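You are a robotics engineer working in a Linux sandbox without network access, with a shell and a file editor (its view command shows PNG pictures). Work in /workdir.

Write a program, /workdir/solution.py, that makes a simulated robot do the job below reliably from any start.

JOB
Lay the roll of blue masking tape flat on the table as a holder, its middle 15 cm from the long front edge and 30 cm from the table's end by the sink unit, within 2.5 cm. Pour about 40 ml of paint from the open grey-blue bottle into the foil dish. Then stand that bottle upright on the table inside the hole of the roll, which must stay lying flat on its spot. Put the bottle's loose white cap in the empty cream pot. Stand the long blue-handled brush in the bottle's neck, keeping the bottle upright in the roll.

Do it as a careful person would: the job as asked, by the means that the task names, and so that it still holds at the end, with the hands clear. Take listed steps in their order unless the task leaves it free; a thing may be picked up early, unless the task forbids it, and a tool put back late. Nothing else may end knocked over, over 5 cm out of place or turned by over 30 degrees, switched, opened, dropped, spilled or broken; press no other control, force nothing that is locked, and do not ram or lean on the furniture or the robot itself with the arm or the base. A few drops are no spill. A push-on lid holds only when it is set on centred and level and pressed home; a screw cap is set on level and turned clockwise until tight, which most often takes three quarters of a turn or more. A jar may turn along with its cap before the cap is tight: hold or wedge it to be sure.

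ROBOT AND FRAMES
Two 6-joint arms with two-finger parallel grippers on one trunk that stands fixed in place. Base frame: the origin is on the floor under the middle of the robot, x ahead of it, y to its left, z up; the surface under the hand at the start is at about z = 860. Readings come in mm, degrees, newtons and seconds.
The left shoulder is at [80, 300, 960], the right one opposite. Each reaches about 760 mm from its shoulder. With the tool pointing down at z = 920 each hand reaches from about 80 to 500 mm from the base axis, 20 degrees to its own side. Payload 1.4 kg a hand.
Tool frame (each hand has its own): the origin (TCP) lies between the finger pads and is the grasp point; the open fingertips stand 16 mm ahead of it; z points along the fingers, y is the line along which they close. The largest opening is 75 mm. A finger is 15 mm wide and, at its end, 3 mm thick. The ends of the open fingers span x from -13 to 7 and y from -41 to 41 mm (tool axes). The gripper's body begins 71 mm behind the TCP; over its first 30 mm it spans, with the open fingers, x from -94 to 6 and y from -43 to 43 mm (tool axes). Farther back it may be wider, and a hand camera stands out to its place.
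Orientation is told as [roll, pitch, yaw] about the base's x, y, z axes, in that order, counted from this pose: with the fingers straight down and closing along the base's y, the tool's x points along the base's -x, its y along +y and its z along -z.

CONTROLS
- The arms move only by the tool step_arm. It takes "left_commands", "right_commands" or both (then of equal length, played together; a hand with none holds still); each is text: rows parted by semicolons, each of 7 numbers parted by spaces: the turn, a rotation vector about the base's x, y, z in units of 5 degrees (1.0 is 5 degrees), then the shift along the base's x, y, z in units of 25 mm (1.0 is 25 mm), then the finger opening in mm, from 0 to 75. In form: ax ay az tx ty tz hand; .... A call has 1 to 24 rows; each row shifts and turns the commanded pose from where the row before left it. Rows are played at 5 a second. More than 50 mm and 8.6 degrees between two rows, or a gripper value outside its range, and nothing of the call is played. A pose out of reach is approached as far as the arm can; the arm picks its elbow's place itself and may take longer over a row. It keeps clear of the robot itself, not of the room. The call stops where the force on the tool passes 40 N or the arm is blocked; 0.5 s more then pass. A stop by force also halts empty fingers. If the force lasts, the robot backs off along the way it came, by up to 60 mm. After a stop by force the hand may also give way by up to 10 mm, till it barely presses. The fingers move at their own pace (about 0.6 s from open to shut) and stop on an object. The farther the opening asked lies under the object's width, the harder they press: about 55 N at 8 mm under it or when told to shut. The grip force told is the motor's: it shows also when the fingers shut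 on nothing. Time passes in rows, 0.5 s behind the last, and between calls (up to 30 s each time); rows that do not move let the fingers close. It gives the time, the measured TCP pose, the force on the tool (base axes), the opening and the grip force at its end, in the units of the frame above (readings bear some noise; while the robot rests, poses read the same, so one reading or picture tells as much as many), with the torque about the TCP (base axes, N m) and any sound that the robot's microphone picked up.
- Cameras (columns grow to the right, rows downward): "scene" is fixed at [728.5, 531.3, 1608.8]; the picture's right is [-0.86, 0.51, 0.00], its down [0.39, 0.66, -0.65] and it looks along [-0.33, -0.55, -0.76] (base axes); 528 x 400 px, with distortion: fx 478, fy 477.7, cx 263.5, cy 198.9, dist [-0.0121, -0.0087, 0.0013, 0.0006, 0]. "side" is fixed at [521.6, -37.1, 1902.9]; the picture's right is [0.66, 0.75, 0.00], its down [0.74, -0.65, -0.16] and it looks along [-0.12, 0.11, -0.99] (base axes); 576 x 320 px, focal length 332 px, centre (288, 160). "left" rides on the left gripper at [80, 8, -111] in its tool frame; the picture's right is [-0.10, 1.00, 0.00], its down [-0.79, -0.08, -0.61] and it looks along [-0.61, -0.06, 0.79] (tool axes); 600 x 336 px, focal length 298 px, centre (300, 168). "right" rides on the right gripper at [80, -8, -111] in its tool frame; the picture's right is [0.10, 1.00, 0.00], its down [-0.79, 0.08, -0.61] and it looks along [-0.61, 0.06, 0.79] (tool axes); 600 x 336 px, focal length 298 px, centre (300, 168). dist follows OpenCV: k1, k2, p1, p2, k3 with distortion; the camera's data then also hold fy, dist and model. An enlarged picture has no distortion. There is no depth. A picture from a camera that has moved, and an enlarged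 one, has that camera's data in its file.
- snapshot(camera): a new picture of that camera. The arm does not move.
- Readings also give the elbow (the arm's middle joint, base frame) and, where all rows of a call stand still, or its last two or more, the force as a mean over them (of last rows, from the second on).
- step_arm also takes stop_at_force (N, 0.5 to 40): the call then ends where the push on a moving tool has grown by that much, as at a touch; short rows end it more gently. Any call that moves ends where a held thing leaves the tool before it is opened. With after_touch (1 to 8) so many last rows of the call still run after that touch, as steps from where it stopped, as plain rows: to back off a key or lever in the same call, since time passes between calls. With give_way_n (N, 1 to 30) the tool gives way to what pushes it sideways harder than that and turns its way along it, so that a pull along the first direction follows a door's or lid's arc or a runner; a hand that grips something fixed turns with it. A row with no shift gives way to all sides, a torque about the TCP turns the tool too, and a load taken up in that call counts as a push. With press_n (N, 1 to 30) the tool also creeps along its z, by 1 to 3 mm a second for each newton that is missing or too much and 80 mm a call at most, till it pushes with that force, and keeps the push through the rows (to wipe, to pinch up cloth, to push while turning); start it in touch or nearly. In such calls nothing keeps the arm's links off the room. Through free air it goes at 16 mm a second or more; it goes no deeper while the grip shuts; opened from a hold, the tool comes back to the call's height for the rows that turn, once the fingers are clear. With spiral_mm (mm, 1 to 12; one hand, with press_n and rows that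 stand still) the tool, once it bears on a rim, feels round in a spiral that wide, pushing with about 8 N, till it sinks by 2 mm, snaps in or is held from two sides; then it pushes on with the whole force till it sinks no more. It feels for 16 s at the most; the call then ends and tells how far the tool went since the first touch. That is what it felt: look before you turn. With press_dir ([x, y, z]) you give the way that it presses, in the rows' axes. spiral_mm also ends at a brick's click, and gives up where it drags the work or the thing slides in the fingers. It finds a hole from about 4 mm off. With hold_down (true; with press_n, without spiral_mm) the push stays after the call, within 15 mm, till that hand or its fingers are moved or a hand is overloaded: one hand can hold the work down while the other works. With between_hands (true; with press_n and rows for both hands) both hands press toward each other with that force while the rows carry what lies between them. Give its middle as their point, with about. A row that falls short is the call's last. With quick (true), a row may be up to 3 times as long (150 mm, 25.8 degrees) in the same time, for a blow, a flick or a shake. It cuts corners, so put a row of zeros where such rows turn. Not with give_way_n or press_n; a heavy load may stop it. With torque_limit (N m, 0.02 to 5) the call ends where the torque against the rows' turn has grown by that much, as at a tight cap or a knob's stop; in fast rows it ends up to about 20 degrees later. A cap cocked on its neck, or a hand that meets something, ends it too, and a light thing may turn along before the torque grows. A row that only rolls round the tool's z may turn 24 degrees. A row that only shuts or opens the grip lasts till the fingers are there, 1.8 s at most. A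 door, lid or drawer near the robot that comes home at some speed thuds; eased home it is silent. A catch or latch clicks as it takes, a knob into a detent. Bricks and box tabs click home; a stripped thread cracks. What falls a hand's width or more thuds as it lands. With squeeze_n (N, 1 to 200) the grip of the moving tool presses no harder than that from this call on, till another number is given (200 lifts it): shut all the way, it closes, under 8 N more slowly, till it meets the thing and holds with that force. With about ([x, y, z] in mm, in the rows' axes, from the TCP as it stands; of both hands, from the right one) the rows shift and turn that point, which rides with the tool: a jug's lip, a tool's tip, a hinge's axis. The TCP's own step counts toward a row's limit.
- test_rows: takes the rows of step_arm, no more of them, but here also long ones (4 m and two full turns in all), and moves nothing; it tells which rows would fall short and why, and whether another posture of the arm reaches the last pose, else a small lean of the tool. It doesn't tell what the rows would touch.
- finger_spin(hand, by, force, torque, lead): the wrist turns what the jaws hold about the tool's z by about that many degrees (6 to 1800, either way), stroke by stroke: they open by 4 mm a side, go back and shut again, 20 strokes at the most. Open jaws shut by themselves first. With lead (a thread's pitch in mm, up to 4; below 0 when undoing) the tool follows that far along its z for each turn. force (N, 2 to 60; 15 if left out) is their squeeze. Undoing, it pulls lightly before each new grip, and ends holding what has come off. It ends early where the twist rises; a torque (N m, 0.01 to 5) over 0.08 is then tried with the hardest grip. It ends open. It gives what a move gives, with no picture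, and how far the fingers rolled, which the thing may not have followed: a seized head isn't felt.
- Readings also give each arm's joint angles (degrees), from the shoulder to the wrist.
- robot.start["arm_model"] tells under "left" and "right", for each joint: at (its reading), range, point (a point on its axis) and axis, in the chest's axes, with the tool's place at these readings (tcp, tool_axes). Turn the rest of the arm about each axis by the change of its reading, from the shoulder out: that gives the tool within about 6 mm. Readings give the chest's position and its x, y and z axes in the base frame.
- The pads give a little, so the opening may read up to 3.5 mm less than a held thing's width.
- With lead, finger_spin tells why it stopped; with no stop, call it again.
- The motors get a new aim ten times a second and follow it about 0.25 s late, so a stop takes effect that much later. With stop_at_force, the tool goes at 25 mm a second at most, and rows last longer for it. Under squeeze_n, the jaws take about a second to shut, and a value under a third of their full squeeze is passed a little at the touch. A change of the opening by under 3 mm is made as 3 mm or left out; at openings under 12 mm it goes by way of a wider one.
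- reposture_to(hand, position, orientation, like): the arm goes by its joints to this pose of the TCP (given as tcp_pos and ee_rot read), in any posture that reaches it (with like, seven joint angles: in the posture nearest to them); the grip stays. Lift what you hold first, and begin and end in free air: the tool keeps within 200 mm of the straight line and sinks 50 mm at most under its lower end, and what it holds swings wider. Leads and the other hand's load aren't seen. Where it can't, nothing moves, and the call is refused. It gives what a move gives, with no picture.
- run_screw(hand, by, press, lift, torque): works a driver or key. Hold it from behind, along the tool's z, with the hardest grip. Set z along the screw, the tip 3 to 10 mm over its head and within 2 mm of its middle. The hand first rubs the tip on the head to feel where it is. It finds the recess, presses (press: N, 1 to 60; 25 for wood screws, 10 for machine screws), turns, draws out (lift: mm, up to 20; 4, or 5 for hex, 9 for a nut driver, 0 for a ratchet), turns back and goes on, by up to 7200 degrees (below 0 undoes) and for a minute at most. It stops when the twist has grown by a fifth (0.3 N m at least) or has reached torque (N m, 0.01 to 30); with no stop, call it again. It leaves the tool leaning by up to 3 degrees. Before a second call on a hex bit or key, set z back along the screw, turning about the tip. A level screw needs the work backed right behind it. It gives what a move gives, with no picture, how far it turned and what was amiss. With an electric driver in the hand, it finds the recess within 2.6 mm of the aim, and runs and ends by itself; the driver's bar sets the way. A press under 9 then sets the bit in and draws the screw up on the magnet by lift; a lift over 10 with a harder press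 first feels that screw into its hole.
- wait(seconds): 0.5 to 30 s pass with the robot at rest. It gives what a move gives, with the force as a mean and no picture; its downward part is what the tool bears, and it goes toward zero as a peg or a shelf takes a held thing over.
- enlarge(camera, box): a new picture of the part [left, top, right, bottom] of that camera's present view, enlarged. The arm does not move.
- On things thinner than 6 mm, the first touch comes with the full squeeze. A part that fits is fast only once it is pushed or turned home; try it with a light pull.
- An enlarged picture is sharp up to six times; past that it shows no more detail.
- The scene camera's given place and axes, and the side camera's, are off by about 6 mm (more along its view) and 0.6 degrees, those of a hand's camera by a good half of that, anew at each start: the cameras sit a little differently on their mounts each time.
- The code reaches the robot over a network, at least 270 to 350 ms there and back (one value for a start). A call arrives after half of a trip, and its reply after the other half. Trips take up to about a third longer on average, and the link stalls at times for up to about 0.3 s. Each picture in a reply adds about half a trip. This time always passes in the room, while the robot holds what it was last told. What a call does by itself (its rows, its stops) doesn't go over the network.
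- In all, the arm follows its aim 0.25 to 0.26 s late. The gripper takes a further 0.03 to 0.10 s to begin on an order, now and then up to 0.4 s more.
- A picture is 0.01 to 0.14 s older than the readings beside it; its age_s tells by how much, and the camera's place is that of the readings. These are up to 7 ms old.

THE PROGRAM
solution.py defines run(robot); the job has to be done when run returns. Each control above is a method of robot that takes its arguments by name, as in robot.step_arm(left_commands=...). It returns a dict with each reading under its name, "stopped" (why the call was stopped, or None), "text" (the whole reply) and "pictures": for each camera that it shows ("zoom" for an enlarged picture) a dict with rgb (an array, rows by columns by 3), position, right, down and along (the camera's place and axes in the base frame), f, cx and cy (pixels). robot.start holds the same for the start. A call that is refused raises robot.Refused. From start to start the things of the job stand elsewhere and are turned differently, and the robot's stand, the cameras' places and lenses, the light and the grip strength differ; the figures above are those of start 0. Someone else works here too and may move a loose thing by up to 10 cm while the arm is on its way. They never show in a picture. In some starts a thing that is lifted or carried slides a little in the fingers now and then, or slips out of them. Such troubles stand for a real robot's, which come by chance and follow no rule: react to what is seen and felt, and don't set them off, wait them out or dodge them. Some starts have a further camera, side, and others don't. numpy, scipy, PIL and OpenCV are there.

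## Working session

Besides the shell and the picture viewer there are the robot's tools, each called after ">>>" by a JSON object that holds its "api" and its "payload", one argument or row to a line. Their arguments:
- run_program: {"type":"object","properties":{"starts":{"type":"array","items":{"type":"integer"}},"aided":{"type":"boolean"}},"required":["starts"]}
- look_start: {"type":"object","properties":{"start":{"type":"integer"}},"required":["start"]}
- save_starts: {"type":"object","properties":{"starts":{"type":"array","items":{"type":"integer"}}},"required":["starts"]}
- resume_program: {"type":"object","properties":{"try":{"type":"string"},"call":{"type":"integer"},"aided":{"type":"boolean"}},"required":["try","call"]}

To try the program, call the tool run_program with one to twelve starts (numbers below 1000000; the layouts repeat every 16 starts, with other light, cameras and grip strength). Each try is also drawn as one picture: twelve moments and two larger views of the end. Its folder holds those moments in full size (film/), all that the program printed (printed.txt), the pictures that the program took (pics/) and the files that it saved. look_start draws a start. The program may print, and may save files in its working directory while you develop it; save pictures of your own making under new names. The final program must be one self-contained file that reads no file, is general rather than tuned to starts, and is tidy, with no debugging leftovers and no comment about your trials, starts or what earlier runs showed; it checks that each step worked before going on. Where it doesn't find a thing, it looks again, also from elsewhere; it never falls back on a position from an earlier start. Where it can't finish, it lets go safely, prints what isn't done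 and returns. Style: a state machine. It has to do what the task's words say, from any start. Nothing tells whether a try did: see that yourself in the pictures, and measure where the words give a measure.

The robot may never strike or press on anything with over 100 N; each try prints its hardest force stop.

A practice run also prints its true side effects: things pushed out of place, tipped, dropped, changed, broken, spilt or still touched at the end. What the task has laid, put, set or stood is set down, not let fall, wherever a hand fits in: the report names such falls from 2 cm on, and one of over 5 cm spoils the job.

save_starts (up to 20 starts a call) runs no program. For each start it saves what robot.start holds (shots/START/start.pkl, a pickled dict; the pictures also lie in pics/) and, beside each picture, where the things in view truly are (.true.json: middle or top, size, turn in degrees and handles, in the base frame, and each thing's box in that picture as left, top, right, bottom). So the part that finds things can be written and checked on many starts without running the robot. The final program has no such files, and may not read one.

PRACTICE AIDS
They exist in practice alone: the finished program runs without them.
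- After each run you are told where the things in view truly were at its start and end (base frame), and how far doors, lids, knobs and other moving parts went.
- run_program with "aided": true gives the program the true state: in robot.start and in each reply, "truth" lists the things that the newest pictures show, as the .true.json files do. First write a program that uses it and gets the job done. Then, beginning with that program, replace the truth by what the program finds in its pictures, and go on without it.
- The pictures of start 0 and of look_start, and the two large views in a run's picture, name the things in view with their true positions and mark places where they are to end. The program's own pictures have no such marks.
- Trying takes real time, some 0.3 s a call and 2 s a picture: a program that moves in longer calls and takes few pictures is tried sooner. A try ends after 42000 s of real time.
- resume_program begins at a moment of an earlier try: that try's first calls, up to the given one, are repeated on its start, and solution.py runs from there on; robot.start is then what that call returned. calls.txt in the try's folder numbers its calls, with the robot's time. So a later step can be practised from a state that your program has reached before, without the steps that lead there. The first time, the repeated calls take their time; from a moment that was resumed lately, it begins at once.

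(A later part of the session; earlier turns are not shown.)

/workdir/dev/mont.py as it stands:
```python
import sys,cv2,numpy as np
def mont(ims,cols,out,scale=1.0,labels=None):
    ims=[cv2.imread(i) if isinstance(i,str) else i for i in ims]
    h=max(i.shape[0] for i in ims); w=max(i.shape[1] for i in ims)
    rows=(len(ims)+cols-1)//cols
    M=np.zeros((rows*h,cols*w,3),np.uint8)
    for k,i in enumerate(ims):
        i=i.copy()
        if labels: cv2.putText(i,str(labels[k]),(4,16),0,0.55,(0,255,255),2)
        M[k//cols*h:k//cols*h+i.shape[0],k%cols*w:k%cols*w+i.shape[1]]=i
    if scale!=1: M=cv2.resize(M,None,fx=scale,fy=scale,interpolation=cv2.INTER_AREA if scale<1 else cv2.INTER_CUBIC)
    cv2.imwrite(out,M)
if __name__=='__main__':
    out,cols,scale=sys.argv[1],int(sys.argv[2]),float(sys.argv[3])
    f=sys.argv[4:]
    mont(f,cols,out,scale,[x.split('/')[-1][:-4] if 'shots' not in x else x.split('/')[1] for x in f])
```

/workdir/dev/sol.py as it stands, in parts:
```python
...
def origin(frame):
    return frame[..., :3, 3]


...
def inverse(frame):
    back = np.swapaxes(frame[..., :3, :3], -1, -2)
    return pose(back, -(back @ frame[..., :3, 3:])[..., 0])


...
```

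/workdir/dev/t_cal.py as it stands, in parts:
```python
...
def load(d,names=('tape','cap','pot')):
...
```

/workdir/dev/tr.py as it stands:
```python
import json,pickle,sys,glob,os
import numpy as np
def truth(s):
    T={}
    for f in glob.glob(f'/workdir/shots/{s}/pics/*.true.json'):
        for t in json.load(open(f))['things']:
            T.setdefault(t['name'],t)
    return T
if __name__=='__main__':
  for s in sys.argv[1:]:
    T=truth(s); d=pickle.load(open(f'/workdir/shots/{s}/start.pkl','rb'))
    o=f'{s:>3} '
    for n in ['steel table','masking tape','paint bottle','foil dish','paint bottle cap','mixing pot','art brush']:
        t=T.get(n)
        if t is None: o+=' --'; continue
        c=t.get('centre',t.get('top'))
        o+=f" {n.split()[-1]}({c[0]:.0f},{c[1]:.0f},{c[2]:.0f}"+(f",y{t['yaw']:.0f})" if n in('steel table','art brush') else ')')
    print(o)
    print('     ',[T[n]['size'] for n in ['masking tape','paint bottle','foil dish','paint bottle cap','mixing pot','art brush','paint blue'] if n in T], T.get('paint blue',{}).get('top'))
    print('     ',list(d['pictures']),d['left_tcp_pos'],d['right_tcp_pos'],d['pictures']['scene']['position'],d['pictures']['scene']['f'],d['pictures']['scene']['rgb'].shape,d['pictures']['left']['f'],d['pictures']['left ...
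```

```bash
cd /workdir/dev/parts; cat 75_worker.py 90_job.py; cat ../harness.py ../build.py ../ed.py ../dbg.py
```

```text
# ----------------------------------------------------------------------------------------------------
# Skills: looking, picking up and setting down
# ----------------------------------------------------------------------------------------------------

# Postures of the left arm (the right one's are mirrored): azimuth and distance from its root, height, tilt, roll.
PARKED = (15, 230, 1070, 15, 0)
SURVEY_POSTURES = [(-35, 300, 1070, 18, 0), (-40, 490, 1090, 33, -70), (0, 480, 1090, 28, 80), (5, 280, 1070, 16, 0)]
WIDER_POSTURES = [(-20, 380, 1100, 5, 0), (-60, 420, 1080, 20, -30), (30, 400, 1090, 20, 40)]


def posture(arm, azimuth, distance, height, tilt, roll):
    mirror = np.sign(arm.chain.root[1])
    position = arm.chain.root * [1, 1, 0] + distance * heading(mirror * azimuth) + height * Z
    return tool_pose(position, mirror * azimuth, tilt, mirror * roll)


class Worker:
    def __init__(self, robot):
        belief = Belief()
        self.left, self.right = self.arms = [Arm(robot, side, belief) for side in ("left", "right")]
        self.scene = Scene(belief, self.arms)
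        self.planner = Planner(self.scene)
        self.handling = None
        for arm in self.arms:
            self.scene.check_mount(View(robot.start["pictures"][arm.side], arm))

    @property
    def free_arms(self):
        return [arm for arm in self.arms if not arm.load]

    def travel(self, arm, goal, gap=None):
        arm.move(self.planner.route(arm, goal, gap), 18.0 if arm.load else 33.0, gap)

    def park(self, *arms):
        for arm in arms:
            goal = posture(arm, *PARKED)
            if length(origin(arm.pose()) - origin(goal)) > 40:
                self.travel(arm, goal)

    def survey(self, postures):
        """Looks over the table with both hands, and finds what is not known yet."""
        self.park(*self.free_arms)
        views = []
        for arm in self.free_arms:
            for angles in postures:
                self.travel(arm, posture(arm, *angles), SHUT)
                views.append(arm.view())
            self.park(arm)
        self.scene.survey(views)
        if self.scene.others() and not self.scene.corner.known:
            self.scene.find_corner(views)

    def go_to_see(self, arm, points, things, distance=280.0, rise=50.0, shunned=()):
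        """Takes a free hand to where its camera shows some points.  Gives its line of sight."""
        plan = self.planner.vantage(arm, points, distance, rise, things, shunned)
        if not plan:
            raise Setback(f"the {arm.side} hand finds no place to look from")
        self.travel(arm, plan.way[0], SHUT)
        return plan.way[0][:3, :3] @ SIGHT

    def nearest_free_arm(self, point):
        return min(self.free_arms, key=lambda arm: length(point - arm.chain.root))

    def find(self, thing):
        """Makes sure where a resting thing is: from near where it was, from elsewhere, then from all over."""
        if thing.known:
            arm, sights = self.nearest_free_arm(thing.middle), []
            self.park(*(other for other in self.free_arms if other is not arm))
            for distance in (300.0, 360.0):
                sights.append(self.go_to_see(arm, thing.outline(), [thing], distance, shunned=sights))
                if thing in self.scene.review(arm.view(), thing):
                    return
        thing.carrier = None
        for postures in (SURVEY_POSTURES, WIDER_POSTURES):
            self.survey(postures)
            if thing.known:
                return
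        raise Setback(f"the {thing.name} is not to be found")

    def stays(self, arm, thing):
        """Whether a hand's camera shows a resting thing where it was.  If not, the thing is found anew."""
        before = thing.offset
        if thing not in self.scene.review(arm.view(), thing):
            self.find(thing)
            return False
        return thing.offset is before

    def best_grip(self, thing, handling, arms, *later):
        """A plan whose way is (arm, grip): the best one for picking a thing up and for the moves that come later."""
        plans = []
        for arm, (grip, merit) in itertools.product(arms, zip(handling.grips, handling.merits)):
            score = merit + self.planner.choose(arm, to_pick(self.scene, thing, handling.opening, grip)).score
            for options in later:
                score += self.planner.choose(arm, options(arm, grip)).score if np.isfinite(score) else 0
            if np.isfinite(score):
                plans.append(Plan(score, way=(arm, grip)))
        return best_of(plans)

    def pick(self, thing, handling, arms, *later):
        """Picks a thing up and lifts it a little.  Gives the arm that holds it."""
        self.park(*self.free_arms)
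        for _ in range(4):
            chosen = self.best_grip(thing, handling, arms, *later)
            if not chosen:
                raise Setback(f"there is no good grip on the {thing.name}")
            arm, grip = chosen.way
            options = partial(to_pick, self.scene, thing, handling.opening, grip)
            self.park(self.planner.other(arm))
            plan = self.planner.choose(arm, options())
            self.travel(arm, plan.way[0], handling.opening)
            if self.stays(arm, thing):
                arm.line(options().ways[plan.index, 1])
                arm.settle()
                if self.stays(arm, thing):
                    self.take(arm, thing, handling, grip, options().ways[plan.index, 2])
                    return arm
        raise Setback(f"the {thing.name} does not stay where it is")

    def take(self, arm, thing, handling, grip, goal):
        arm.creep(shift(-TOUCH * thing.shape.lying * Z) @ goal)
        arm.grip(SHUT, squeeze_n=handling.squeeze)
        if not -4.5 < arm.gap - handling.width < 4:
            raise Setback(f"the fingers missed the {thing.name}")
        off_plan = twist(untwist(inverse(arm.pose()) @ goal) * [0, 1, 0, 1, 0, 1])
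        thing.attach(arm, off_plan @ inverse(grip), IN_HAND_SIGMA)
        arm.load, self.handling = thing, handling
        arm.bear(handling.mass)
        arm.line(shift(30 * Z) @ goal, 8)
        arm.settle(3.0)
        self.check_hold(arm)

    def holds(self, arm):
        return arm.load is not None and arm.gap > max(self.handling.width / 2, 1.5)

    def check_hold(self, arm):
        if not self.holds(arm):
            raise Setback(f"the {arm.load.name} has slipped out of the fingers")

    def check_load(self, arm, view):
        """Finds in a view how a thing sits in a hand by now.  Tells whether it was seen."""
        self.check_hold(arm)
        for slide in (0.7, 3.0):
            self.scene.belief.loosen(arm.load.name, slide * IN_HAND_SIGMA)
            if self.scene.follow(view, arm.load).good:
                return True
        return False

    def plan_for(self, arm, options):
        plan = self.planner.choose(arm, options(arm, arm.grip_pose))
        if not plan:
            raise Setback(f"the {arm.side} arm cannot take the {arm.load.name} there")
        return plan

    def set_down(self, arm, way):
        """Lowers the load from over its place, lets the table take it, lets go and draws back."""
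        thing, (_, down, back) = arm.load, way
        arm.line(shift(12 * Z) @ down, 6)
        arm.settle()
        arm.creep(shift(-TOUCH * Z) @ down)
        mass = arm.mass
        arm.bear(0.0)
        if np.min(thing.outline()[:, 2]) > self.scene.top.height + 10:
            arm.bear(mass)
            raise Setback(f"the {thing.name} does not get down to the table")
        self.let_go(arm, self.handling.opening)
        arm.line(back)

    def let_go(self, arm, opening, sigma=4.0):
        """Opens the fingers, and takes it that their load comes to rest right under where it is."""
        thing = arm.load
        offset = thing.resting_pose(thing.middle, bearing(axis_of(thing.pose(), 2)))
        arm.grip(opening)
        thing.rest(self.scene.top, offset, sigma)
        arm.load = None

    def spare_places(self, thing, near, shunned):
        """Resting poses on the free strip of the table, and their merits, that keep off a `shunned` spot."""
        spots = place(self.scene.corner.pose(), vector(*grid(np.arange(70, 220, 35), np.arange(-900, -80, 35)), 0))
        spots = spots[length((spots - shunned)[:, :2]) > 70 + thing.shape.size / 2 * thing.shape.lying + thing.shape.radius]
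        yaws = np.arange(0, 360, 30.0) if thing.shape.lying else np.zeros(1)
        poses = self.scene.top.pose() @ thing.resting_pose(spots[:, None], yaws).reshape(-1, 4, 4)
        merits = -0.05 * np.repeat(length((spots - near)[:, :2]), len(yaws))
        points = place(poses, thing.shape.balls()[:, :3])
        room = np.min([other.distance(points).min(1) for other in self.scene.others(thing)], 0) - thing.shape.balls()[0, 3]
        return poses[room > 25], merits[room > 25]


TOUCH = 3.0      # a hand is sent this far past a touch, which its soft joints take up
IN_HAND_SIGMA = np.array([1.5, 1.5, 0, 1.5, 1.5, 2.0])


# ----------------------------------------------------------------------------------------------------
# The job
# ----------------------------------------------------------------------------------------------------

TAPE_SPOT = np.array([150.0, -300.0, 0.0])      # from the table's corner: in from the front edge, and along it


class State(Enum):
    SURVEY = "find the things"
    LAY_TAPE = "lay the tape roll on its spot"
    POUR = "pour the paint into the dish"
    STAND_BOTTLE = "stand the bottle in the roll"
    STOW_CAP = "put the cap in the pot"
    STAND_BRUSH = "stand the brush in the bottle"
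    INSPECT = "check the result"
    FINISHED = "finished"


class Job:
    def __init__(self, robot):
        self.worker = Worker(robot)
        self.scene, self.planner = self.worker.scene, self.worker.planner
        self.tape, self.bottle, self.dish, self.cap, self.pot, self.brush = self.scene.things.values()
        self.done, self.setbacks = set(), Counter()
        self.handlers = {State.SURVEY: self.survey, State.LAY_TAPE: self.lay_tape, State.POUR: self.pour,
                         State.STAND_BOTTLE: self.stand_bottle, State.STOW_CAP: self.stow_cap,
                         State.STAND_BRUSH: self.stand_brush, State.INSPECT: self.inspect}

    def run(self):
        state = State.SURVEY
        while state is not State.FINISHED:
            try:
                self.handlers[state]()
            except Setback as setback:
                print(f"Setback while trying to {state.value}: {setback}")
                return
            state = list(State)[list(State).index(state) + 1]

    @property
    def spot(self):
        return place(self.scene.corner.pose(), TAPE_SPOT[None])[0]

    def survey(self):
        for arm in self.worker.arms:
            arm.line(shift(np.array([-30.0, 0, 110])) @ arm.pose(), 25)
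        self.worker.survey(SURVEY_POSTURES)
        if len(self.scene.others()) < len(self.scene.things) or not self.scene.corner.known:
            self.worker.survey(WIDER_POSTURES)

    def lay_tape(self):
        worker, tape = self.worker, self.tape

        def on_spot(_, grip):
            return to_set_down(self.scene, tape, shift(self.spot)[None], grip)

        arm = worker.pick(tape, tape_handling(), worker.arms, on_spot)
        plan = worker.plan_for(arm, on_spot)
        worker.travel(arm, plan.way[0])
        view = arm.view()
        worker.check_load(arm, view)
        self.scene.follow(view, self.scene.corner)
        worker.set_down(arm, on_spot(arm, arm.grip_pose).ways[plan.index])
        worker.stays(arm, tape)
        print("tape off", tape.middle - self.spot)

    def in_roll(self, _, grip):
        return to_set_down(self.scene, self.bottle, self.tape.pose()[None], grip, hover=45, into=self.tape)

    def pour(self):
        self.worker.pick(self.bottle, bottle_handling(), [self.worker.right], self.in_roll)

    def stand_bottle(self):
        worker, bottle, tape = self.worker, self.bottle, self.tape
        arm = bottle.carrier
        watcher = self.planner.other(arm)
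        plan = worker.plan_for(arm, self.in_roll)
        worker.travel(arm, plan.way[0])
        arm.settle()
        worker.go_to_see(watcher, np.vstack([tape.outline(), bottle.outline()]), [tape, bottle], 280, 35)
        view = watcher.view()
        worker.check_load(arm, view)
        self.scene.review(view, tape)
        way = self.in_roll(arm, arm.grip_pose).ways[plan.index]
        arm.line(way[0])
        worker.set_down(arm, way)
        self.scene.review(watcher.view(), bottle)
        print("bottle off", bottle.middle - tape.middle)

    def stow_cap(self):
        worker, cap, pot = self.worker, self.cap, self.pot

        def in_pot(_, grip):
            return into_pot(self.scene, grip)

        arm = worker.pick(cap, cap_handling(), worker.arms, in_pot)
        worker.check_load(arm, arm.view())
        plan = worker.plan_for(arm, in_pot)
        worker.travel(arm, plan.way[0])
        worker.stays(arm, pot)
        arm.line(in_pot(arm, arm.grip_pose).ways[plan.index, 1])
        arm.settle(1.5)
        worker.stays(arm, pot)
        before, over, down = in_pot(arm, arm.grip_pose).ways[plan.index]
        arm.line(over)
        arm.creep(down)
        print("cap low", cap.outline()[:, 2].min() - self.scene.top.height, arm.miss())
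        worker.let_go(arm, CAP_RELEASE)
        cap.attach(pot, shift(4 * Z), [0, 0, 0, 8, 8, 1])
        arm.line(over, 8)
        arm.line(before)
        self.scene.review(arm.view())

    def stand_brush(self):
        worker, brush, bottle = self.worker, self.brush, self.bottle
        in_neck = partial(into_bottle, self.scene)
        worker.park(*worker.arms)
        worker.find(brush)
        worker.park(*worker.arms)
        direct = worker.best_grip(brush, brush_handling(), worker.arms, in_neck)
        print("direct", direct.score)
        arm = worker.pick(brush, brush_handling(), worker.arms, in_neck)
        watcher = self.planner.other(arm)
        plan = worker.plan_for(arm, in_neck)
        worker.travel(arm, plan.way[0])
        sights = []
        for station in (0, 1):
            arm.settle(1.5)
            points = np.vstack([brush.outline()[6:], bottle.outline()[6:]])
            sights.append(worker.go_to_see(watcher, points, [brush, bottle], 300, 20, sights))
            self.scene.follow(watcher.view(bottle.outline()), bottle)
            view = watcher.view(brush.outline())
            worker.check_load(arm, view) if station == 0 else self.scene.follow(view, brush)
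            way = in_neck(arm, arm.grip_pose).ways[plan.index]
            arm.line(way[1])
        arm.settle(1.5)
        watcher.view(np.array([bottle.middle + 40 * Z, bottle.middle + 120 * Z]))
        arm.line(way[2], 5)
        watcher.view(np.array([bottle.middle + 40 * Z, bottle.middle + 120 * Z]))
        arm.move(arm.chain.joints(way[3:-1]), 7)
        offset = inverse(bottle.pose()) @ brush.pose()
        worker.let_go(arm, 50)
        brush.attach(bottle, offset, [8, 8, 0, 14, 14, 4])
        arm.line(way[-1], 8)
        self.scene.review(watcher.view())

    def inspect(self):
        self.worker.park(*self.worker.arms)


def run(robot):
    Job(robot).run()
# ---- development harness (not part of the final program) ----
import sys as _sys, pickle as _pickle, time as _time, traceback as _tb
_sys.path.insert(0,'/workdir/dev')
_NAMES={'tape':'masking tape','bottle':'paint bottle','dish':'foil dish','cap':'paint bottle cap','pot':'mixing pot','brush':'art brush'}
class _Proxy:
    def __init__(s,robot): s._r=robot; s.start=robot.start; s.Refused=robot.Refused; s.log=[]; s.truth={}; s.t=0; s.npic=0; s.see(robot.start)
    def see(s,r):
        s.t=r.get('t',s.t)
        for t in r.get('truth',[]) or []: s.truth[t['name']]=t
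    def __getattr__(s,name):
        def call(**k):
            r=getattr(s._r,name)(**k); s.log.append((name,k,r)); s.see(r)
            if r.get('pictures'): s.npic+=1
            if r.get('stopped'): print('   STOPPED call',len(s.log),r['stopped'])
            for l in r.get('text','').split('\n'):
                if 'sound' in l or 'hear' in l: print('   SOUND call',len(s.log),l)
            return r
        return call
_P=None; _CROPS=[]; _JOB=None
def _crop(fit,label,size=200):
    v=fit.view; u=v.project(place(fit.now,fit.template.points)); u=np.clip(u,-100,700); c=(u.min(0)+u.max(0))/2; h=np.ptp(u,axis=0).max()*.6+8; k=size/2/h
    M=np.array([[k,0,size/2-k*c[0]],[0,k,size/2-k*c[1]]]); im=cv2.warpAffine(np.ascontiguousarray(v.rgb[...,::-1]),M,(size,size),flags=cv2.INTER_LINEAR)
    for p,sh in zip(u,fit.edge_shown):
        if sh: cv2.circle(im,tuple(int(round(a)) for a in M@[*p,1]),1 if size>300 else 0,(0,255,0) if fit.good else (0,0,255),-1)
    cv2.putText(im,label,(2,12),0,.42,(0,255,255),1); return im
_follow=Scene.follow
def _logged_follow(self,view,body,*a,**k):
    fit=_follow(self,view,body,*a,**k)
    if fit.share>0.2 and _P is not None and not _QUIET[0]:
        m=fit.twist@np.linalg.solve(fit.spread,fit.twist); t=_P.truth.get(_NAMES.get(body.name))
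        print(f"      fit p{_P.npic} {view.arm.side[0]} {body.name:7s} {'ok ' if fit.good else 'BAD'} q={fit.quality:.2f} c={fit.colour:.2f} o={fit.outline:.2f} sh={fit.share:.2f} m={m:.1f} d={fit.distance:.0f}",body.middle.round(1),('err',(body.middle-t['centre']).round(1)) if t else '')
        if body.name not in('fingers','corner'): _CROPS.append(_crop(fit,f'p{_P.npic} {body.name} {fit.quality:.2f} m{m:.0f}'))
    return fit
Scene.follow=_logged_follow
_QUIET=[False]
def _trace(cls,name,show=lambda a,r:'',quiet=False):
    f=getattr(cls,name)
    def g(self,*a,**k):
        t0=_time.process_time(); q=_QUIET[0]; _QUIET[0]=q or quiet
        try: r=f(self,*a,**k)
        finally: _QUIET[0]=q
        if _P is not None: print(f'   [{len(_P.log)} t={_P.t:.0f}] {name} cpu={_time.process_time()-t0:.1f}',show((self,)+a,r))
        return r
    setattr(cls,name,g)
def _tool(T): return f'at {origin(T).round()} tilt {np.degrees(np.arccos(-T[2,2])):.0f} az {bearing(axis_of(T,2)):.0f}'
_trace(Scene,'survey',lambda a,r:{t.name:t.middle.round().tolist() for t in a[0].others()},True)
_trace(Scene,'find_corner',lambda a,r:origin(a[0].corner.pose()).round() if a[0].corner.known else None,True)
_trace(Scene,'discover',lambda a,r:(a[2].name,r))
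_trace(Worker,'travel',lambda a,r:(a[1].side,_tool(a[2]),a[1].q.round().tolist()))
_trace(Worker,'best_grip',lambda a,r:(a[1].name,round(float(r.score),1),r.way and (r.way[0].side,_tool(r.way[1]))))
_trace(Worker,'plan_for',lambda a,r:(round(float(r.score),1),_tool(r.way[-1])))
_trace(Arm,'settle',lambda a,r:round(float(a[0].miss()),1))
_trace(Arm,'creep',lambda a,r:(origin(a[0].chain.tool(a[0].q))-origin(a[0].chain.tool(a[0].aim))).round(1))
_trace(Arm,'grip',lambda a,r:(a[0].gap,_tool(a[0].pose())))
for _n in ('survey','lay_tape','pour','stand_bottle','stow_cap','stand_brush','inspect'): _trace(Job,_n,lambda a,r:'=======================')
def _save():
    from mont import mont
    for _,_,r in _P.log:
        for p in (r.get('pictures') or {}).values(): p['jpg']=cv2.imencode('.png',p.pop('rgb'))[1]
    _pickle.dump({'start':_P.start,'log':_P.log},open('log.pkl','wb'))
    for i in range(0,len(_CROPS),40):
        c=_CROPS[i:i+40]; c=c+[c[0]*0]*(-len(c)%8); cv2.imwrite(f'crops{i//40}.jpg',np.vstack([np.hstack(c[j:j+8]) for j in range(0,len(c),8)]))
def main(robot):
    global _JOB
    _JOB=Job(robot); _JOB.run()
def run(robot):
    global _P
    real=_sys.stdout; _sys.stdout=open('out.txt','w',buffering=1); np.set_printoptions(precision=2,suppress=True,linewidth=200,legacy='1.25' if np.__version__>'2' else False)
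    _P=_Proxy(robot)
    try: main(_P)
    except Exception: _tb.print_exc(file=_sys.stdout); print(_tb.format_exc()[-400:],file=real)
    finally: _save(); _sys.stdout.close(); _sys.stdout=real
    print(''.join(l for l in open('out.txt') if not l.startswith(' '))[-700:])
import glob,sys
def source(): return ''.join(open(f).read() for f in sorted(glob.glob('/workdir/dev/parts/[0-9]*.py'))).rstrip('\n')+'\n'
def write():
    s=source(); open('/workdir/dev/sol.py','w').write(s); return s
if __name__=='__main__':
    s=write()
    if len(sys.argv)>1 and sys.argv[1]=='final': open('/workdir/solution.py','w').write(s)
    elif len(sys.argv)>1: open('/workdir/solution.py','w').write(s+'\n\n'+open('/workdir/dev/harness.py').read()+''.join('\n'+open(f).read() for f in sys.argv[1:] if f!='dev'))
import glob
def sub(f,a,b,n=1):
    f=glob.glob('/workdir/dev/parts/'+f+'*')[0] if '/' not in f else f
    s=open(f).read(); assert a in s,(f,a); open(f,'w').write(s.replace(a,b) if n==0 else s.replace(a,b,n))
def between(f,a,b,new):
    f=glob.glob('/workdir/dev/parts/'+f+'*')[0]; s=open(f).read(); i=s.index(a); j=s.index(b,i+1) if b else len(s); open(f,'w').write(s[:i]+new+s[j:])
import sys; sys.path.insert(0,'/workdir/dev')
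import build; build.write()
from sol import *
import pickle,glob,time
from mont import mont
np.set_printoptions(precision=2,suppress=True,linewidth=200)
NAMES={'tape':'masking tape','bottle':'paint bottle','dish':'foil dish','cap':'paint bottle cap','pot':'mixing pot','brush':'art brush'}
def draw(im,fit,col=(0,255,0),k=1,spots=False):
    v=fit.view; t=fit.template
    for u,s in zip(v.project(place(fit.now,t.points)),fit.edge_shown):
        if s and np.abs(u).max()<3000: cv2.circle(im,tuple(int(round((a+.5)*k-.5)) for a in u),0 if k<3 else 1,col,-1)
    if spots:
      for u,s,w in zip(v.project(place(fit.now,t.spots)),fit.spot_shown,t.weights):
        if s: cv2.circle(im,tuple(int(round((a+.5)*k-.5)) for a in u),1,(0,255,255) if w>0 else (255,0,255),-1)
def bgr(v,k=1): return cv2.resize(np.ascontiguousarray(v.rgb[...,::-1]),None,fx=k,fy=k,interpolation=cv2.INTER_CUBIC)
def crop(fit,label='',size=250,gain=1.0):
    v=fit.view; u=v.project(place(fit.now,fit.template.points)); c=(u.min(0)+u.max(0))/2; h=np.ptp(u,axis=0).max()*.6+8; k=size/2/h
    M=np.array([[k,0,size/2-k*c[0]],[0,k,size/2-k*c[1]]]); im=cv2.warpAffine(bgr(v),M,(size,size),flags=cv2.INTER_CUBIC)
    im=(255*(im/255.)**gain).astype(np.uint8)
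    for p,s in zip(u,fit.edge_shown):
        if s: cv2.circle(im,tuple(int(round(a)) for a in M@[*p,1]),1,(0,255,0),-1)
    cv2.putText(im,label,(2,12),0,.42,(0,255,255),1); return im
def sub(f,a,b,n=1):
    f='/workdir/dev/parts/'+f if '/' not in f else f
    s=open(f).read(); assert a in s,(f,a); open(f,'w').write(s.replace(a,b) if n==0 else s.replace(a,b,n))
class Fake:
    def __init__(s,start): s.start=start
```

```bash
cd /workdir/dev; cat rec.py; cat exp4.py; python - <<'E'
import pickle
for r in ('012_start5','016_start3'):
    R=pickle.load(open(f'/workdir/runs/{r}/rec.pkl','rb'))
    print(r,len(R)); print([(x['tag'],x['k'],round(x['t']),round(float(x['ang']),1)) for x in R if x['k']=='d'])
    print({k:(type(v).__name__,getattr(v,'shape',None)) for k,v in R[0].items()})
E
```

```text
import pickle,sys,cv2,numpy as np,glob,re
def show(run,k,pat,cols=4,w=400,gain=1.0,out='/workdir/dev/m1.png'):
    R=pickle.load(open(glob.glob(f'/workdir/runs/{run}*')[0]+'/rec.pkl','rb')); ims=[]
    for r in R:
        if r['k'] in k and re.search(pat,r['tag']):
            im=cv2.resize(np.ascontiguousarray(r['rgb'][...,::-1]),(w,int(w*.56)),interpolation=cv2.INTER_AREA); im=(255*(im/255.)**gain).astype(np.uint8)
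            cv2.putText(im,f"{r['tag']} {r['ang']:.0f} t{r['t']:.0f}",(2,12),0,.45,(0,255,255),1); ims.append(im)
    ims+= [ims[0]*0]*(-len(ims)%cols); cv2.imwrite(out,np.vstack([np.hstack(ims[i:i+cols]) for i in range(0,len(ims),cols)]))
if __name__=='__main__': show(sys.argv[1],sys.argv[2],sys.argv[3],*[eval(a) for a in sys.argv[4:]])
def main(robot):
    job=Job(robot); w=job.worker; sc=job.scene; job.survey(); bottle,dish=job.bottle,job.dish
    opts=partial(to_pour,sc)
    arm=w.pick(bottle,bottle_handling(),[w.right],opts); left=w.left
    w.check_load(arm,arm.view())
    plan=w.plan_for(arm,opts); w.travel(arm,plan.way[0]); arm.settle()
    d,s=(v[plan.index] for v in pour_ways(sc,arm)); print('dir',d,s); s=s-bearing(axis_of(arm.grip_pose,2))
    OFF=[np.eye(4)]
    def Q(a): return arm.chain.joints(OFF[0]@tipped(sc,d,s,np.array(a,float))@arm.grip_pose)
    qw=arm.chain.joints(shift(-80*heading(d))@plan.way[0]); cw=qw-arm.true_joints(np.zeros(6))-arm.mass*arm.sag(qw)
    arm.move(qw[None],15)
    w.go_to_see(left,dish.outline(),[dish],300,55)
    sc.review(left.view(),dish); sc.follow(left.view(dish.outline()),dish)
    REC=[]; W=[]; rng=np.random.default_rng(0)
    def shot(tag):
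        v=left.view(dish.outline()); ang=np.degrees(np.arccos(axis_of(bottle.pose(),2)[2]))
        REC.append(dict(tag=tag,k='d',rgb=v.rgb,cam=v.pose(),f=v.focal,c=v.centre,dish=dish.pose(),bottle=bottle.pose(),t=robot.t,ang=ang))
        blue=(v.layer(2).cues[...,BLUE]>.5).mean(); print('  ',tag,f't={robot.t:.1f} ang={ang:.1f} blue={blue:.3f}'); _pickle.dump(REC,open('rec.pkl','wb'))
        return blue
    def weigh(tag,n=4):
        arm.move(qw[None],15); shot(tag)
        T=arm.chain.tool(cw); before=inverse(arm.command)@arm.chain.tool(arm.sent)
        r=robot.reposture_to(hand='right',position=origin(T).tolist(),orientation=Rotation.from_matrix((T@inverse(TOOL_DOWN))[:3,:3]).as_euler('xyz',degrees=True).tolist(),like=robot.log[-2][2]['right_joint angles']); arm.command=T; arm.note(r)
        e=[]
        for k in range(2*n):
            sg=1-2*(k%2); c=cw+[0,0,0,rng.uniform(-.3,.3),0,0]
            arm.send(c+sg*np.outer([1,1,.75,.5,.25,0,0,0,0],[0,-1.2,-1.4,2.5,0,0])); r=robot.log[-1][2]
            tool,pts,ax=arm.chain.forward(arm.q); F=np.array(r['right_ft_force']); M=np.array(r['right_ft_torque'])
            tq=np.sum(ax*(M+np.cross((origin(tool)-pts)/1000,F)),1)
            e.append(np.r_[arm.q-c,tq]); W.append(dict(tag=tag,sg=sg,c=c,q=arm.q,tq=tq,r=r,sag=arm.sag(qw)))
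        e=np.array(e); g=arm.sag(qw); p=(e[::2]+e[1::2])/2
        print(tag,'g by J2,J3,J4',(1000*p[:,1:4]/g[1:4]).mean(0).round(),'J4',(1000*p[:,3]/g[3]).round(),'tq4',(p[:,9]/np.radians(g[3])*100).round()); _pickle.dump(W,open('w.pkl','wb'))
    weigh('up_a'); weigh('up_b')
    a=72.
    for pulse in range(6):
        arm.move(Q([0,20,40,60,a]),15); b0=shot(f'p{pulse}a{a:.0f}')
        for k in range(14):
            a+=1.5 if pulse==0 else 1; arm.drive(Q([a,a]))
            if shot(f'p{pulse}a{a:.0f}')>b0+.008 or (pulse>0 and k>=3): break
        arm.move(Q([60]),25); arm.move(Q([40,20,0]),15); weigh(f'up{pulse}'); a-=3
    OFF[0]=shift(-170*heading(d)); arm.move(Q([0,20,40,60,a+3]),15); arm.move(Q([a+8]),2); robot.wait(seconds=3); arm.move(Q([60,40,20,0]),15); weigh('spilt_a'); weigh('spilt_b')
012_start5 55
[('60', 'd', 146, 59.8), ('p0a70', 'd', 150, 70.0), ('p0a72', 'd', 152, 71.7), ('p0a74', 'd', 154, 73.8), ('p0a76', 'd', 156, 75.7), ('p0a78', 'd', 157, 77.8), ('p0a80', 'd', 159, 79.8), ('p0a82', 'd', 161, 81.7), ('p0a84', 'd', 163, 83.9), ('back0', 'd', 166, 60.0), ('back0+4', 'd', 171, 60.0), ('up0', 'd', 182, 1.0), ('p1a81', 'd', 209, 80.8), ('p1a82', 'd', 211, 82.0), ('p1a83', 'd', 213, 83.2), ('p1a84', 'd', 215, 83.9), ('back1', 'd', 218, 60.2), ('back1+4', 'd', 223, 60.2), ('up1', 'd', 234, 0.7), ('p2a81', 'd', 261, 81.0), ('p2a82', 'd', 263, 81.7), ('p2a83', 'd', 265, 83.1), ('p2a84', 'd', 267, 83.9), ('p2a85', 'd', 268, 84.8), ('back2', 'd', 272, 60.0), ('back2+4', 'd', 277, 60.0), ('up2', 'd', 288, 1.3), ('p3a82', 'd', 315, 81.6), ('p3a83', 'd', 317, 83.1), ('p3a84', 'd', 319, 84.0), ('p3a85', 'd', 320, 84.9), ('p3a86', 'd', 322, 85.9), ('back3', 'd', 326, 60.1), ('back3+4', 'd', 331, 60.1), ('up3', 'd', 341, 1.3)]
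{'tag': ('str', None), 'k': ('str', None), 'rgb': ('ndarray', (336, 600, 3)), 'cam': ('ndarray', (4, 4)), 'f': ('float', None), 'c': ('ndarray', (2,)), 'dish': ('ndarray', (4, 4)), 'bottle': ('ndarray', (4, 4)), 't': ('float', None), 'ang': ('float64', ())}
016_start3 49
[('up_a', 'd', 124, 1.8), ('up_b', 'd', 149, 1.4), ('p0a72', 'd', 185, 71.5), ('p0a74', 'd', 187, 73.2), ('p0a75', 'd', 189, 74.5), ('p0a76', 'd', 191, 75.9), ('p0a78', 'd', 192, 77.7), ('p0a80', 'd', 194, 79.0), ('p0a81', 'd', 196, 80.8), ('p0a82', 'd', 198, 82.1), ('p0a84', 'd', 200, 83.5), ('p0a86', 'd', 202, 85.0), ('p0a87', 'd', 204, 86.6), ('p0a88', 'd', 206, 88.2), ('p0a90', 'd', 207, 89.7), ('p0a92', 'd', 209, 91.4), ('up0', 'd', 225, 2.1), ('p1a88', 'd', 262, 88.4), ('p1a90', 'd', 264, 89.4), ('p1a90', 'd', 266, 90.5), ('p1a92', 'd', 268, 91.4), ('p1a92', 'd', 270, 92.4), ('up1', 'd', 285, 2.3), ('p2a90', 'd', 323, 89.3), ('p2a90', 'd', 325, 90.3), ('p2a92', 'd', 327, 91.7), ('p2a92', 'd', 329, 92.6), ('p2a94', 'd', 330, 93.6), ('up2', 'd', 346, 2.8), ('p3a90', 'd', 384, 90.3), ('p3a92', 'd', 386, 91.4), ('p3a92', 'd', 388, 92.5), ('p3a94', 'd', 390, 93.4), ('p3a94', 'd', 392, 94.1), ('up3', 'd', 407, 2.6), ('p4a92', 'd', 445, 91.3), ('p4a92', 'd', 447, 92.6), ('p4a94', 'd', 449, 93.5), ('p4a94', 'd', 451, 94.4), ('p4a96', 'd', 452, 95.4), ('up4', 'd', 468, 2.6), ('p5a92', 'd', 506, 92.2), ('p5a94', 'd', 508, 93.6), ('p5a94', 'd', 510, 94.3), ('p5a96', 'd', 512, 95.5), ('p5a96', 'd', 514, 96.5), ('up5', 'd', 529, 2.5), ('spilt_a', 'd', 594, 3.4), ('spilt_b', 'd', 618, 3.0)]
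{'tag': ('str', None), 'k': ('str', None), 'rgb': ('ndarray', (336, 600, 3)), 'cam': ('ndarray', (4, 4)), 'f': ('float', None), 'c': ('ndarray', (2,)), 'dish': ('ndarray', (4, 4)), 'bottle': ('ndarray', (4, 4)), 't': ('float', None), 'ang': ('float64', ())}
```

```bash
cd /workdir/dev; python rec.py 012 d '^(60|p0a8[024]|back0|up0|p1a8[24]|back1|up1|p2a8[345]|back2|up2|p3a8[46]|back3|up3)$' 4 480
```

```text
(no output)
```

View /workdir/dev/m1.png

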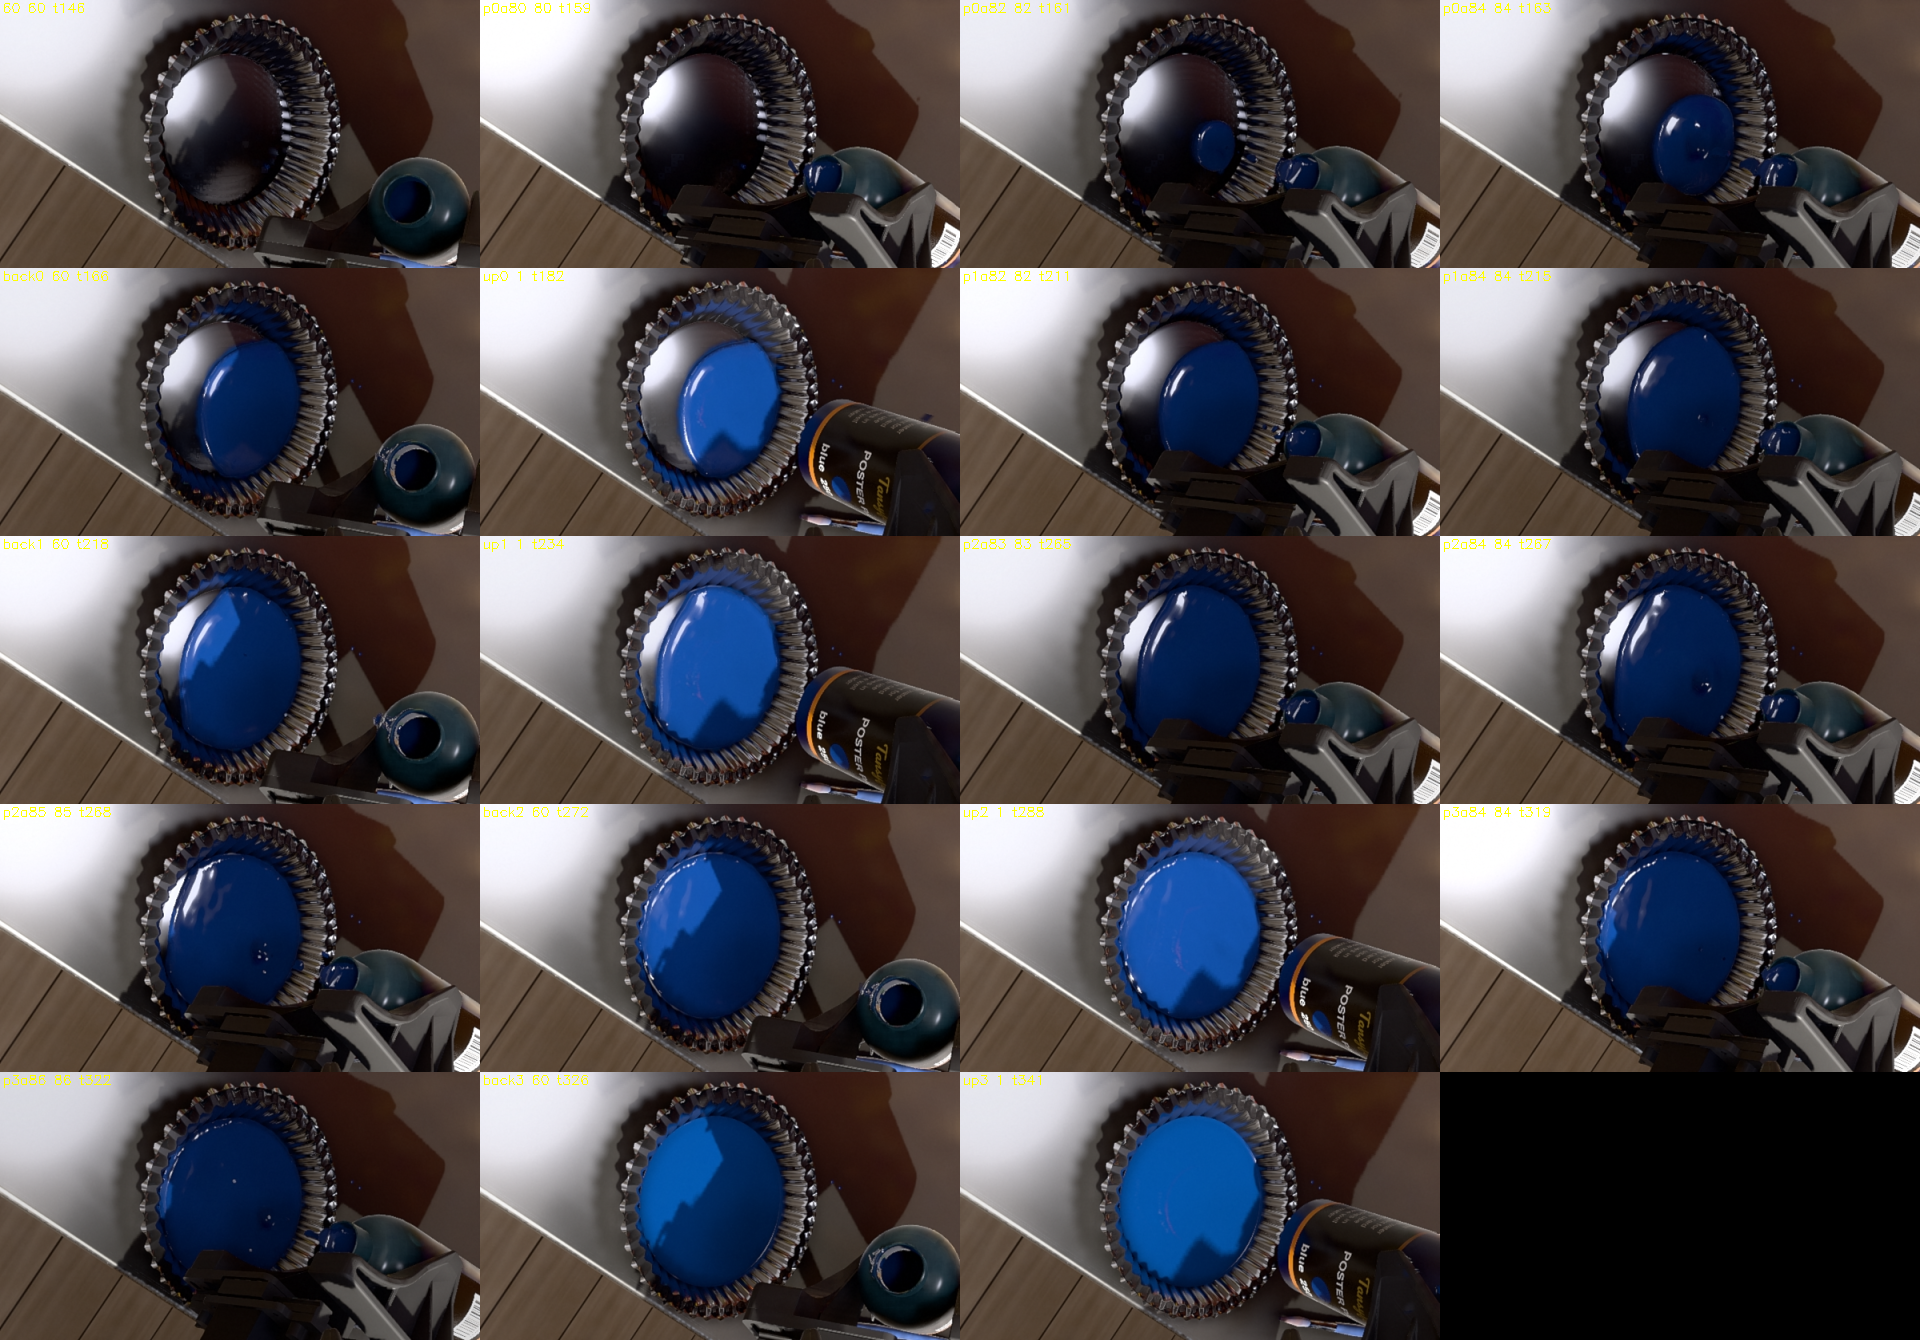

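```bash
cd /workdir/dev; cat > t_level.py <<'E'
from dbg import *
R=pickle.load(open('/workdir/runs/012_start5/rec.pkl','rb')); D={r['tag']:r for r in R if r['k']=='d'}
ims=[]
for tag in ('60','up0','up1','up2','back3','up3'):
    r=D[tag]; im=np.ascontiguousarray(r['rgb'][...,::-1]); im=(255*(im/255.)**.7).astype(np.uint8)
    im=cv2.resize(im[10:330,160:460],None,fx=2,fy=2,interpolation=cv2.INTER_CUBIC); cv2.putText(im,tag,(2,14),0,.6,(0,255,255),1); ims.append(im)
    print(tag,r['f'],r['c'],origin(inverse(r['dish'])@r['cam']))
cv2.imwrite('m1.png',np.vstack([np.hstack(ims[:3]),np.hstack(ims[3:])]))
E
python t_level.py; python tr.py 5 | head -20; grep -i dish -A12 /workdir/shots/5/pics/*left*.true.json | head -40
```

```text
60 720.2 [424.  400.8] [182.17 -66.73 293.41]
up0 720.2 [417.9 400.8] [181.85 -66.35 292.65]
up1 720.2 [415.5 400.8] [181.39 -65.97 292.18]
up2 718.0 [414. 400.] [181.19 -66.07 291.68]
back3 718.0 [414.  397.6] [181.11 -66.   291.58]
up3 718.0 [414.  397.6] [180.96 -66.02 291.58]
  5  table(880,-300,860,y-180) tape(566,180,872) bottle(519,-68,933) dish(487,-190,872) cap(500,0,868) pot(615,-56,890) brush(512,-399,865,y112)
      [[112.0, 112.0, 25.0], [52.0, 52.0, 146.0], [124.0, 120.0, 24.0], [31.0, 31.0, 17.0], [68.0, 66.0, 60.0], [225.0, 9.0, 10.0], [34.0, 34.0]] [519.0, -68.0, 864.0]
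      ['scene', 'right', 'left', 'side'] [399.1, 299.7, 885.2] [398.3, -299.8, 884.1] [ 843.5 1135.4 2058.7] 528.6 (400, 528, 3) 298.0 (336, 600, 3)
{"time_s": 0.0, "things": [{"name": "masking tape", "centre": [566.0, 180.0, 872.0], "size": [112.0, 112.0, 25.0], "yaw": 101.0, "tilt": 0, "foot_top_z": [860.0, 885.0], "box": [91, 299, 243, 336]}, {"name": "steel table", "top": [880.0, -300.0, 860.0], "size": [880.0, 1240.0], "yaw": -180.0}, {"name": "paint bottle", "centre": [519.0, -68.0, 933.0], "size": [52.0, 52.0, 146.0], "yaw": -123.0, "tilt": 0, "foot_top_z": [860.0, 1006.0]}, {"name": "foil dish", "centre": [487.0, -190.0, 872.0], "size": [124.0, 120.0, 24.0], "yaw": -103.0, "tilt": 0, "foot_top_z": [860.0, 884.0]}, {"name": "paint bottle cap", "centre": [500.0, 0.0, 868.0], "size": [31.0, 31.0, 17.0], "yaw": -180.0, "tilt": 0, "foot_top_z": [860.0, 877.0]}, {"name": "mixing pot", "centre": [615.0, -56.0, 890.0], "size": [68.0, 66.0, 60.0], "yaw": 42.0, "tilt": 0, "foot_top_z": [860.0, 920.0]}, {"name": "art brush", "centre": [512.0, -399.0, 865.0], "size": [225.0, 9.0, 10.0], "yaw": 112.0, "tilt": 0, "foot_top_z": [860.0, 870.0]}, {"name": "paint blue", "top": [519.0, -68.0, 864.0], "size": [34.0, 34.0], "yaw": -123.0}, {"name": "glue stick", "centre": [740.0, -320.0, 904.0], "size": [24.0, 24.0, 89.0], "yaw": -90.0, "tilt": 0, "foot_top_z": [860.0, 949.0]}, {"name": "glue stick cap", "centre": [740.0, -320.0, 943.0], "size": [26.0, 26.0, 29.0], "yaw": -90.0, "tilt": 0, "foot_top_z": [928.0, 957.0]}, {"name": "flower painting", "centre": [755.0, 320.0, 860.0], "size": [125.0, 78.0, 1.0], "yaw": -169.0, "tilt": 0, "foot_top_z": [860.0, 861.0]}, {"name": "rubber stamp", "centre": [740.0, -420.0, 899.0], "size": [40.0, 40.0, 78.0], "yaw": -102.0, "tilt": 0, "foot_top_z":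 [860.0, 938.0]}, {"name": "blunt pencil", "centre": [758.0, -222.0, 864.0], "size": [7.0, 7.0, 150.0], "yaw": -91.0, "tilt": 90, "foot_top_z": [859.0, 869.0]}, {"name": "blunt pencil", "centre": [771.0, -258.0, 864.0], "size": [7.0, 7.0, 150.0], "yaw": -82.0, "tilt": 90, "foot_top_z": [859.0, 869.0]}, {"name": "sun painting", "centre": [770.0, 205.0, 860.0], "size": [125.0, 78.0, 1.0], "yaw": 172.0, "tilt": 0, "foot_top_z": [860.0, 861.0]}, {"name": "blunt pencil", "centre": [778.0, -191.0, 864.0], "size": [7.0, 7.0, 150.0], "yaw": -97.0, "tilt": 90, "foot_top_z": [859.0, 869.0]}]}
```

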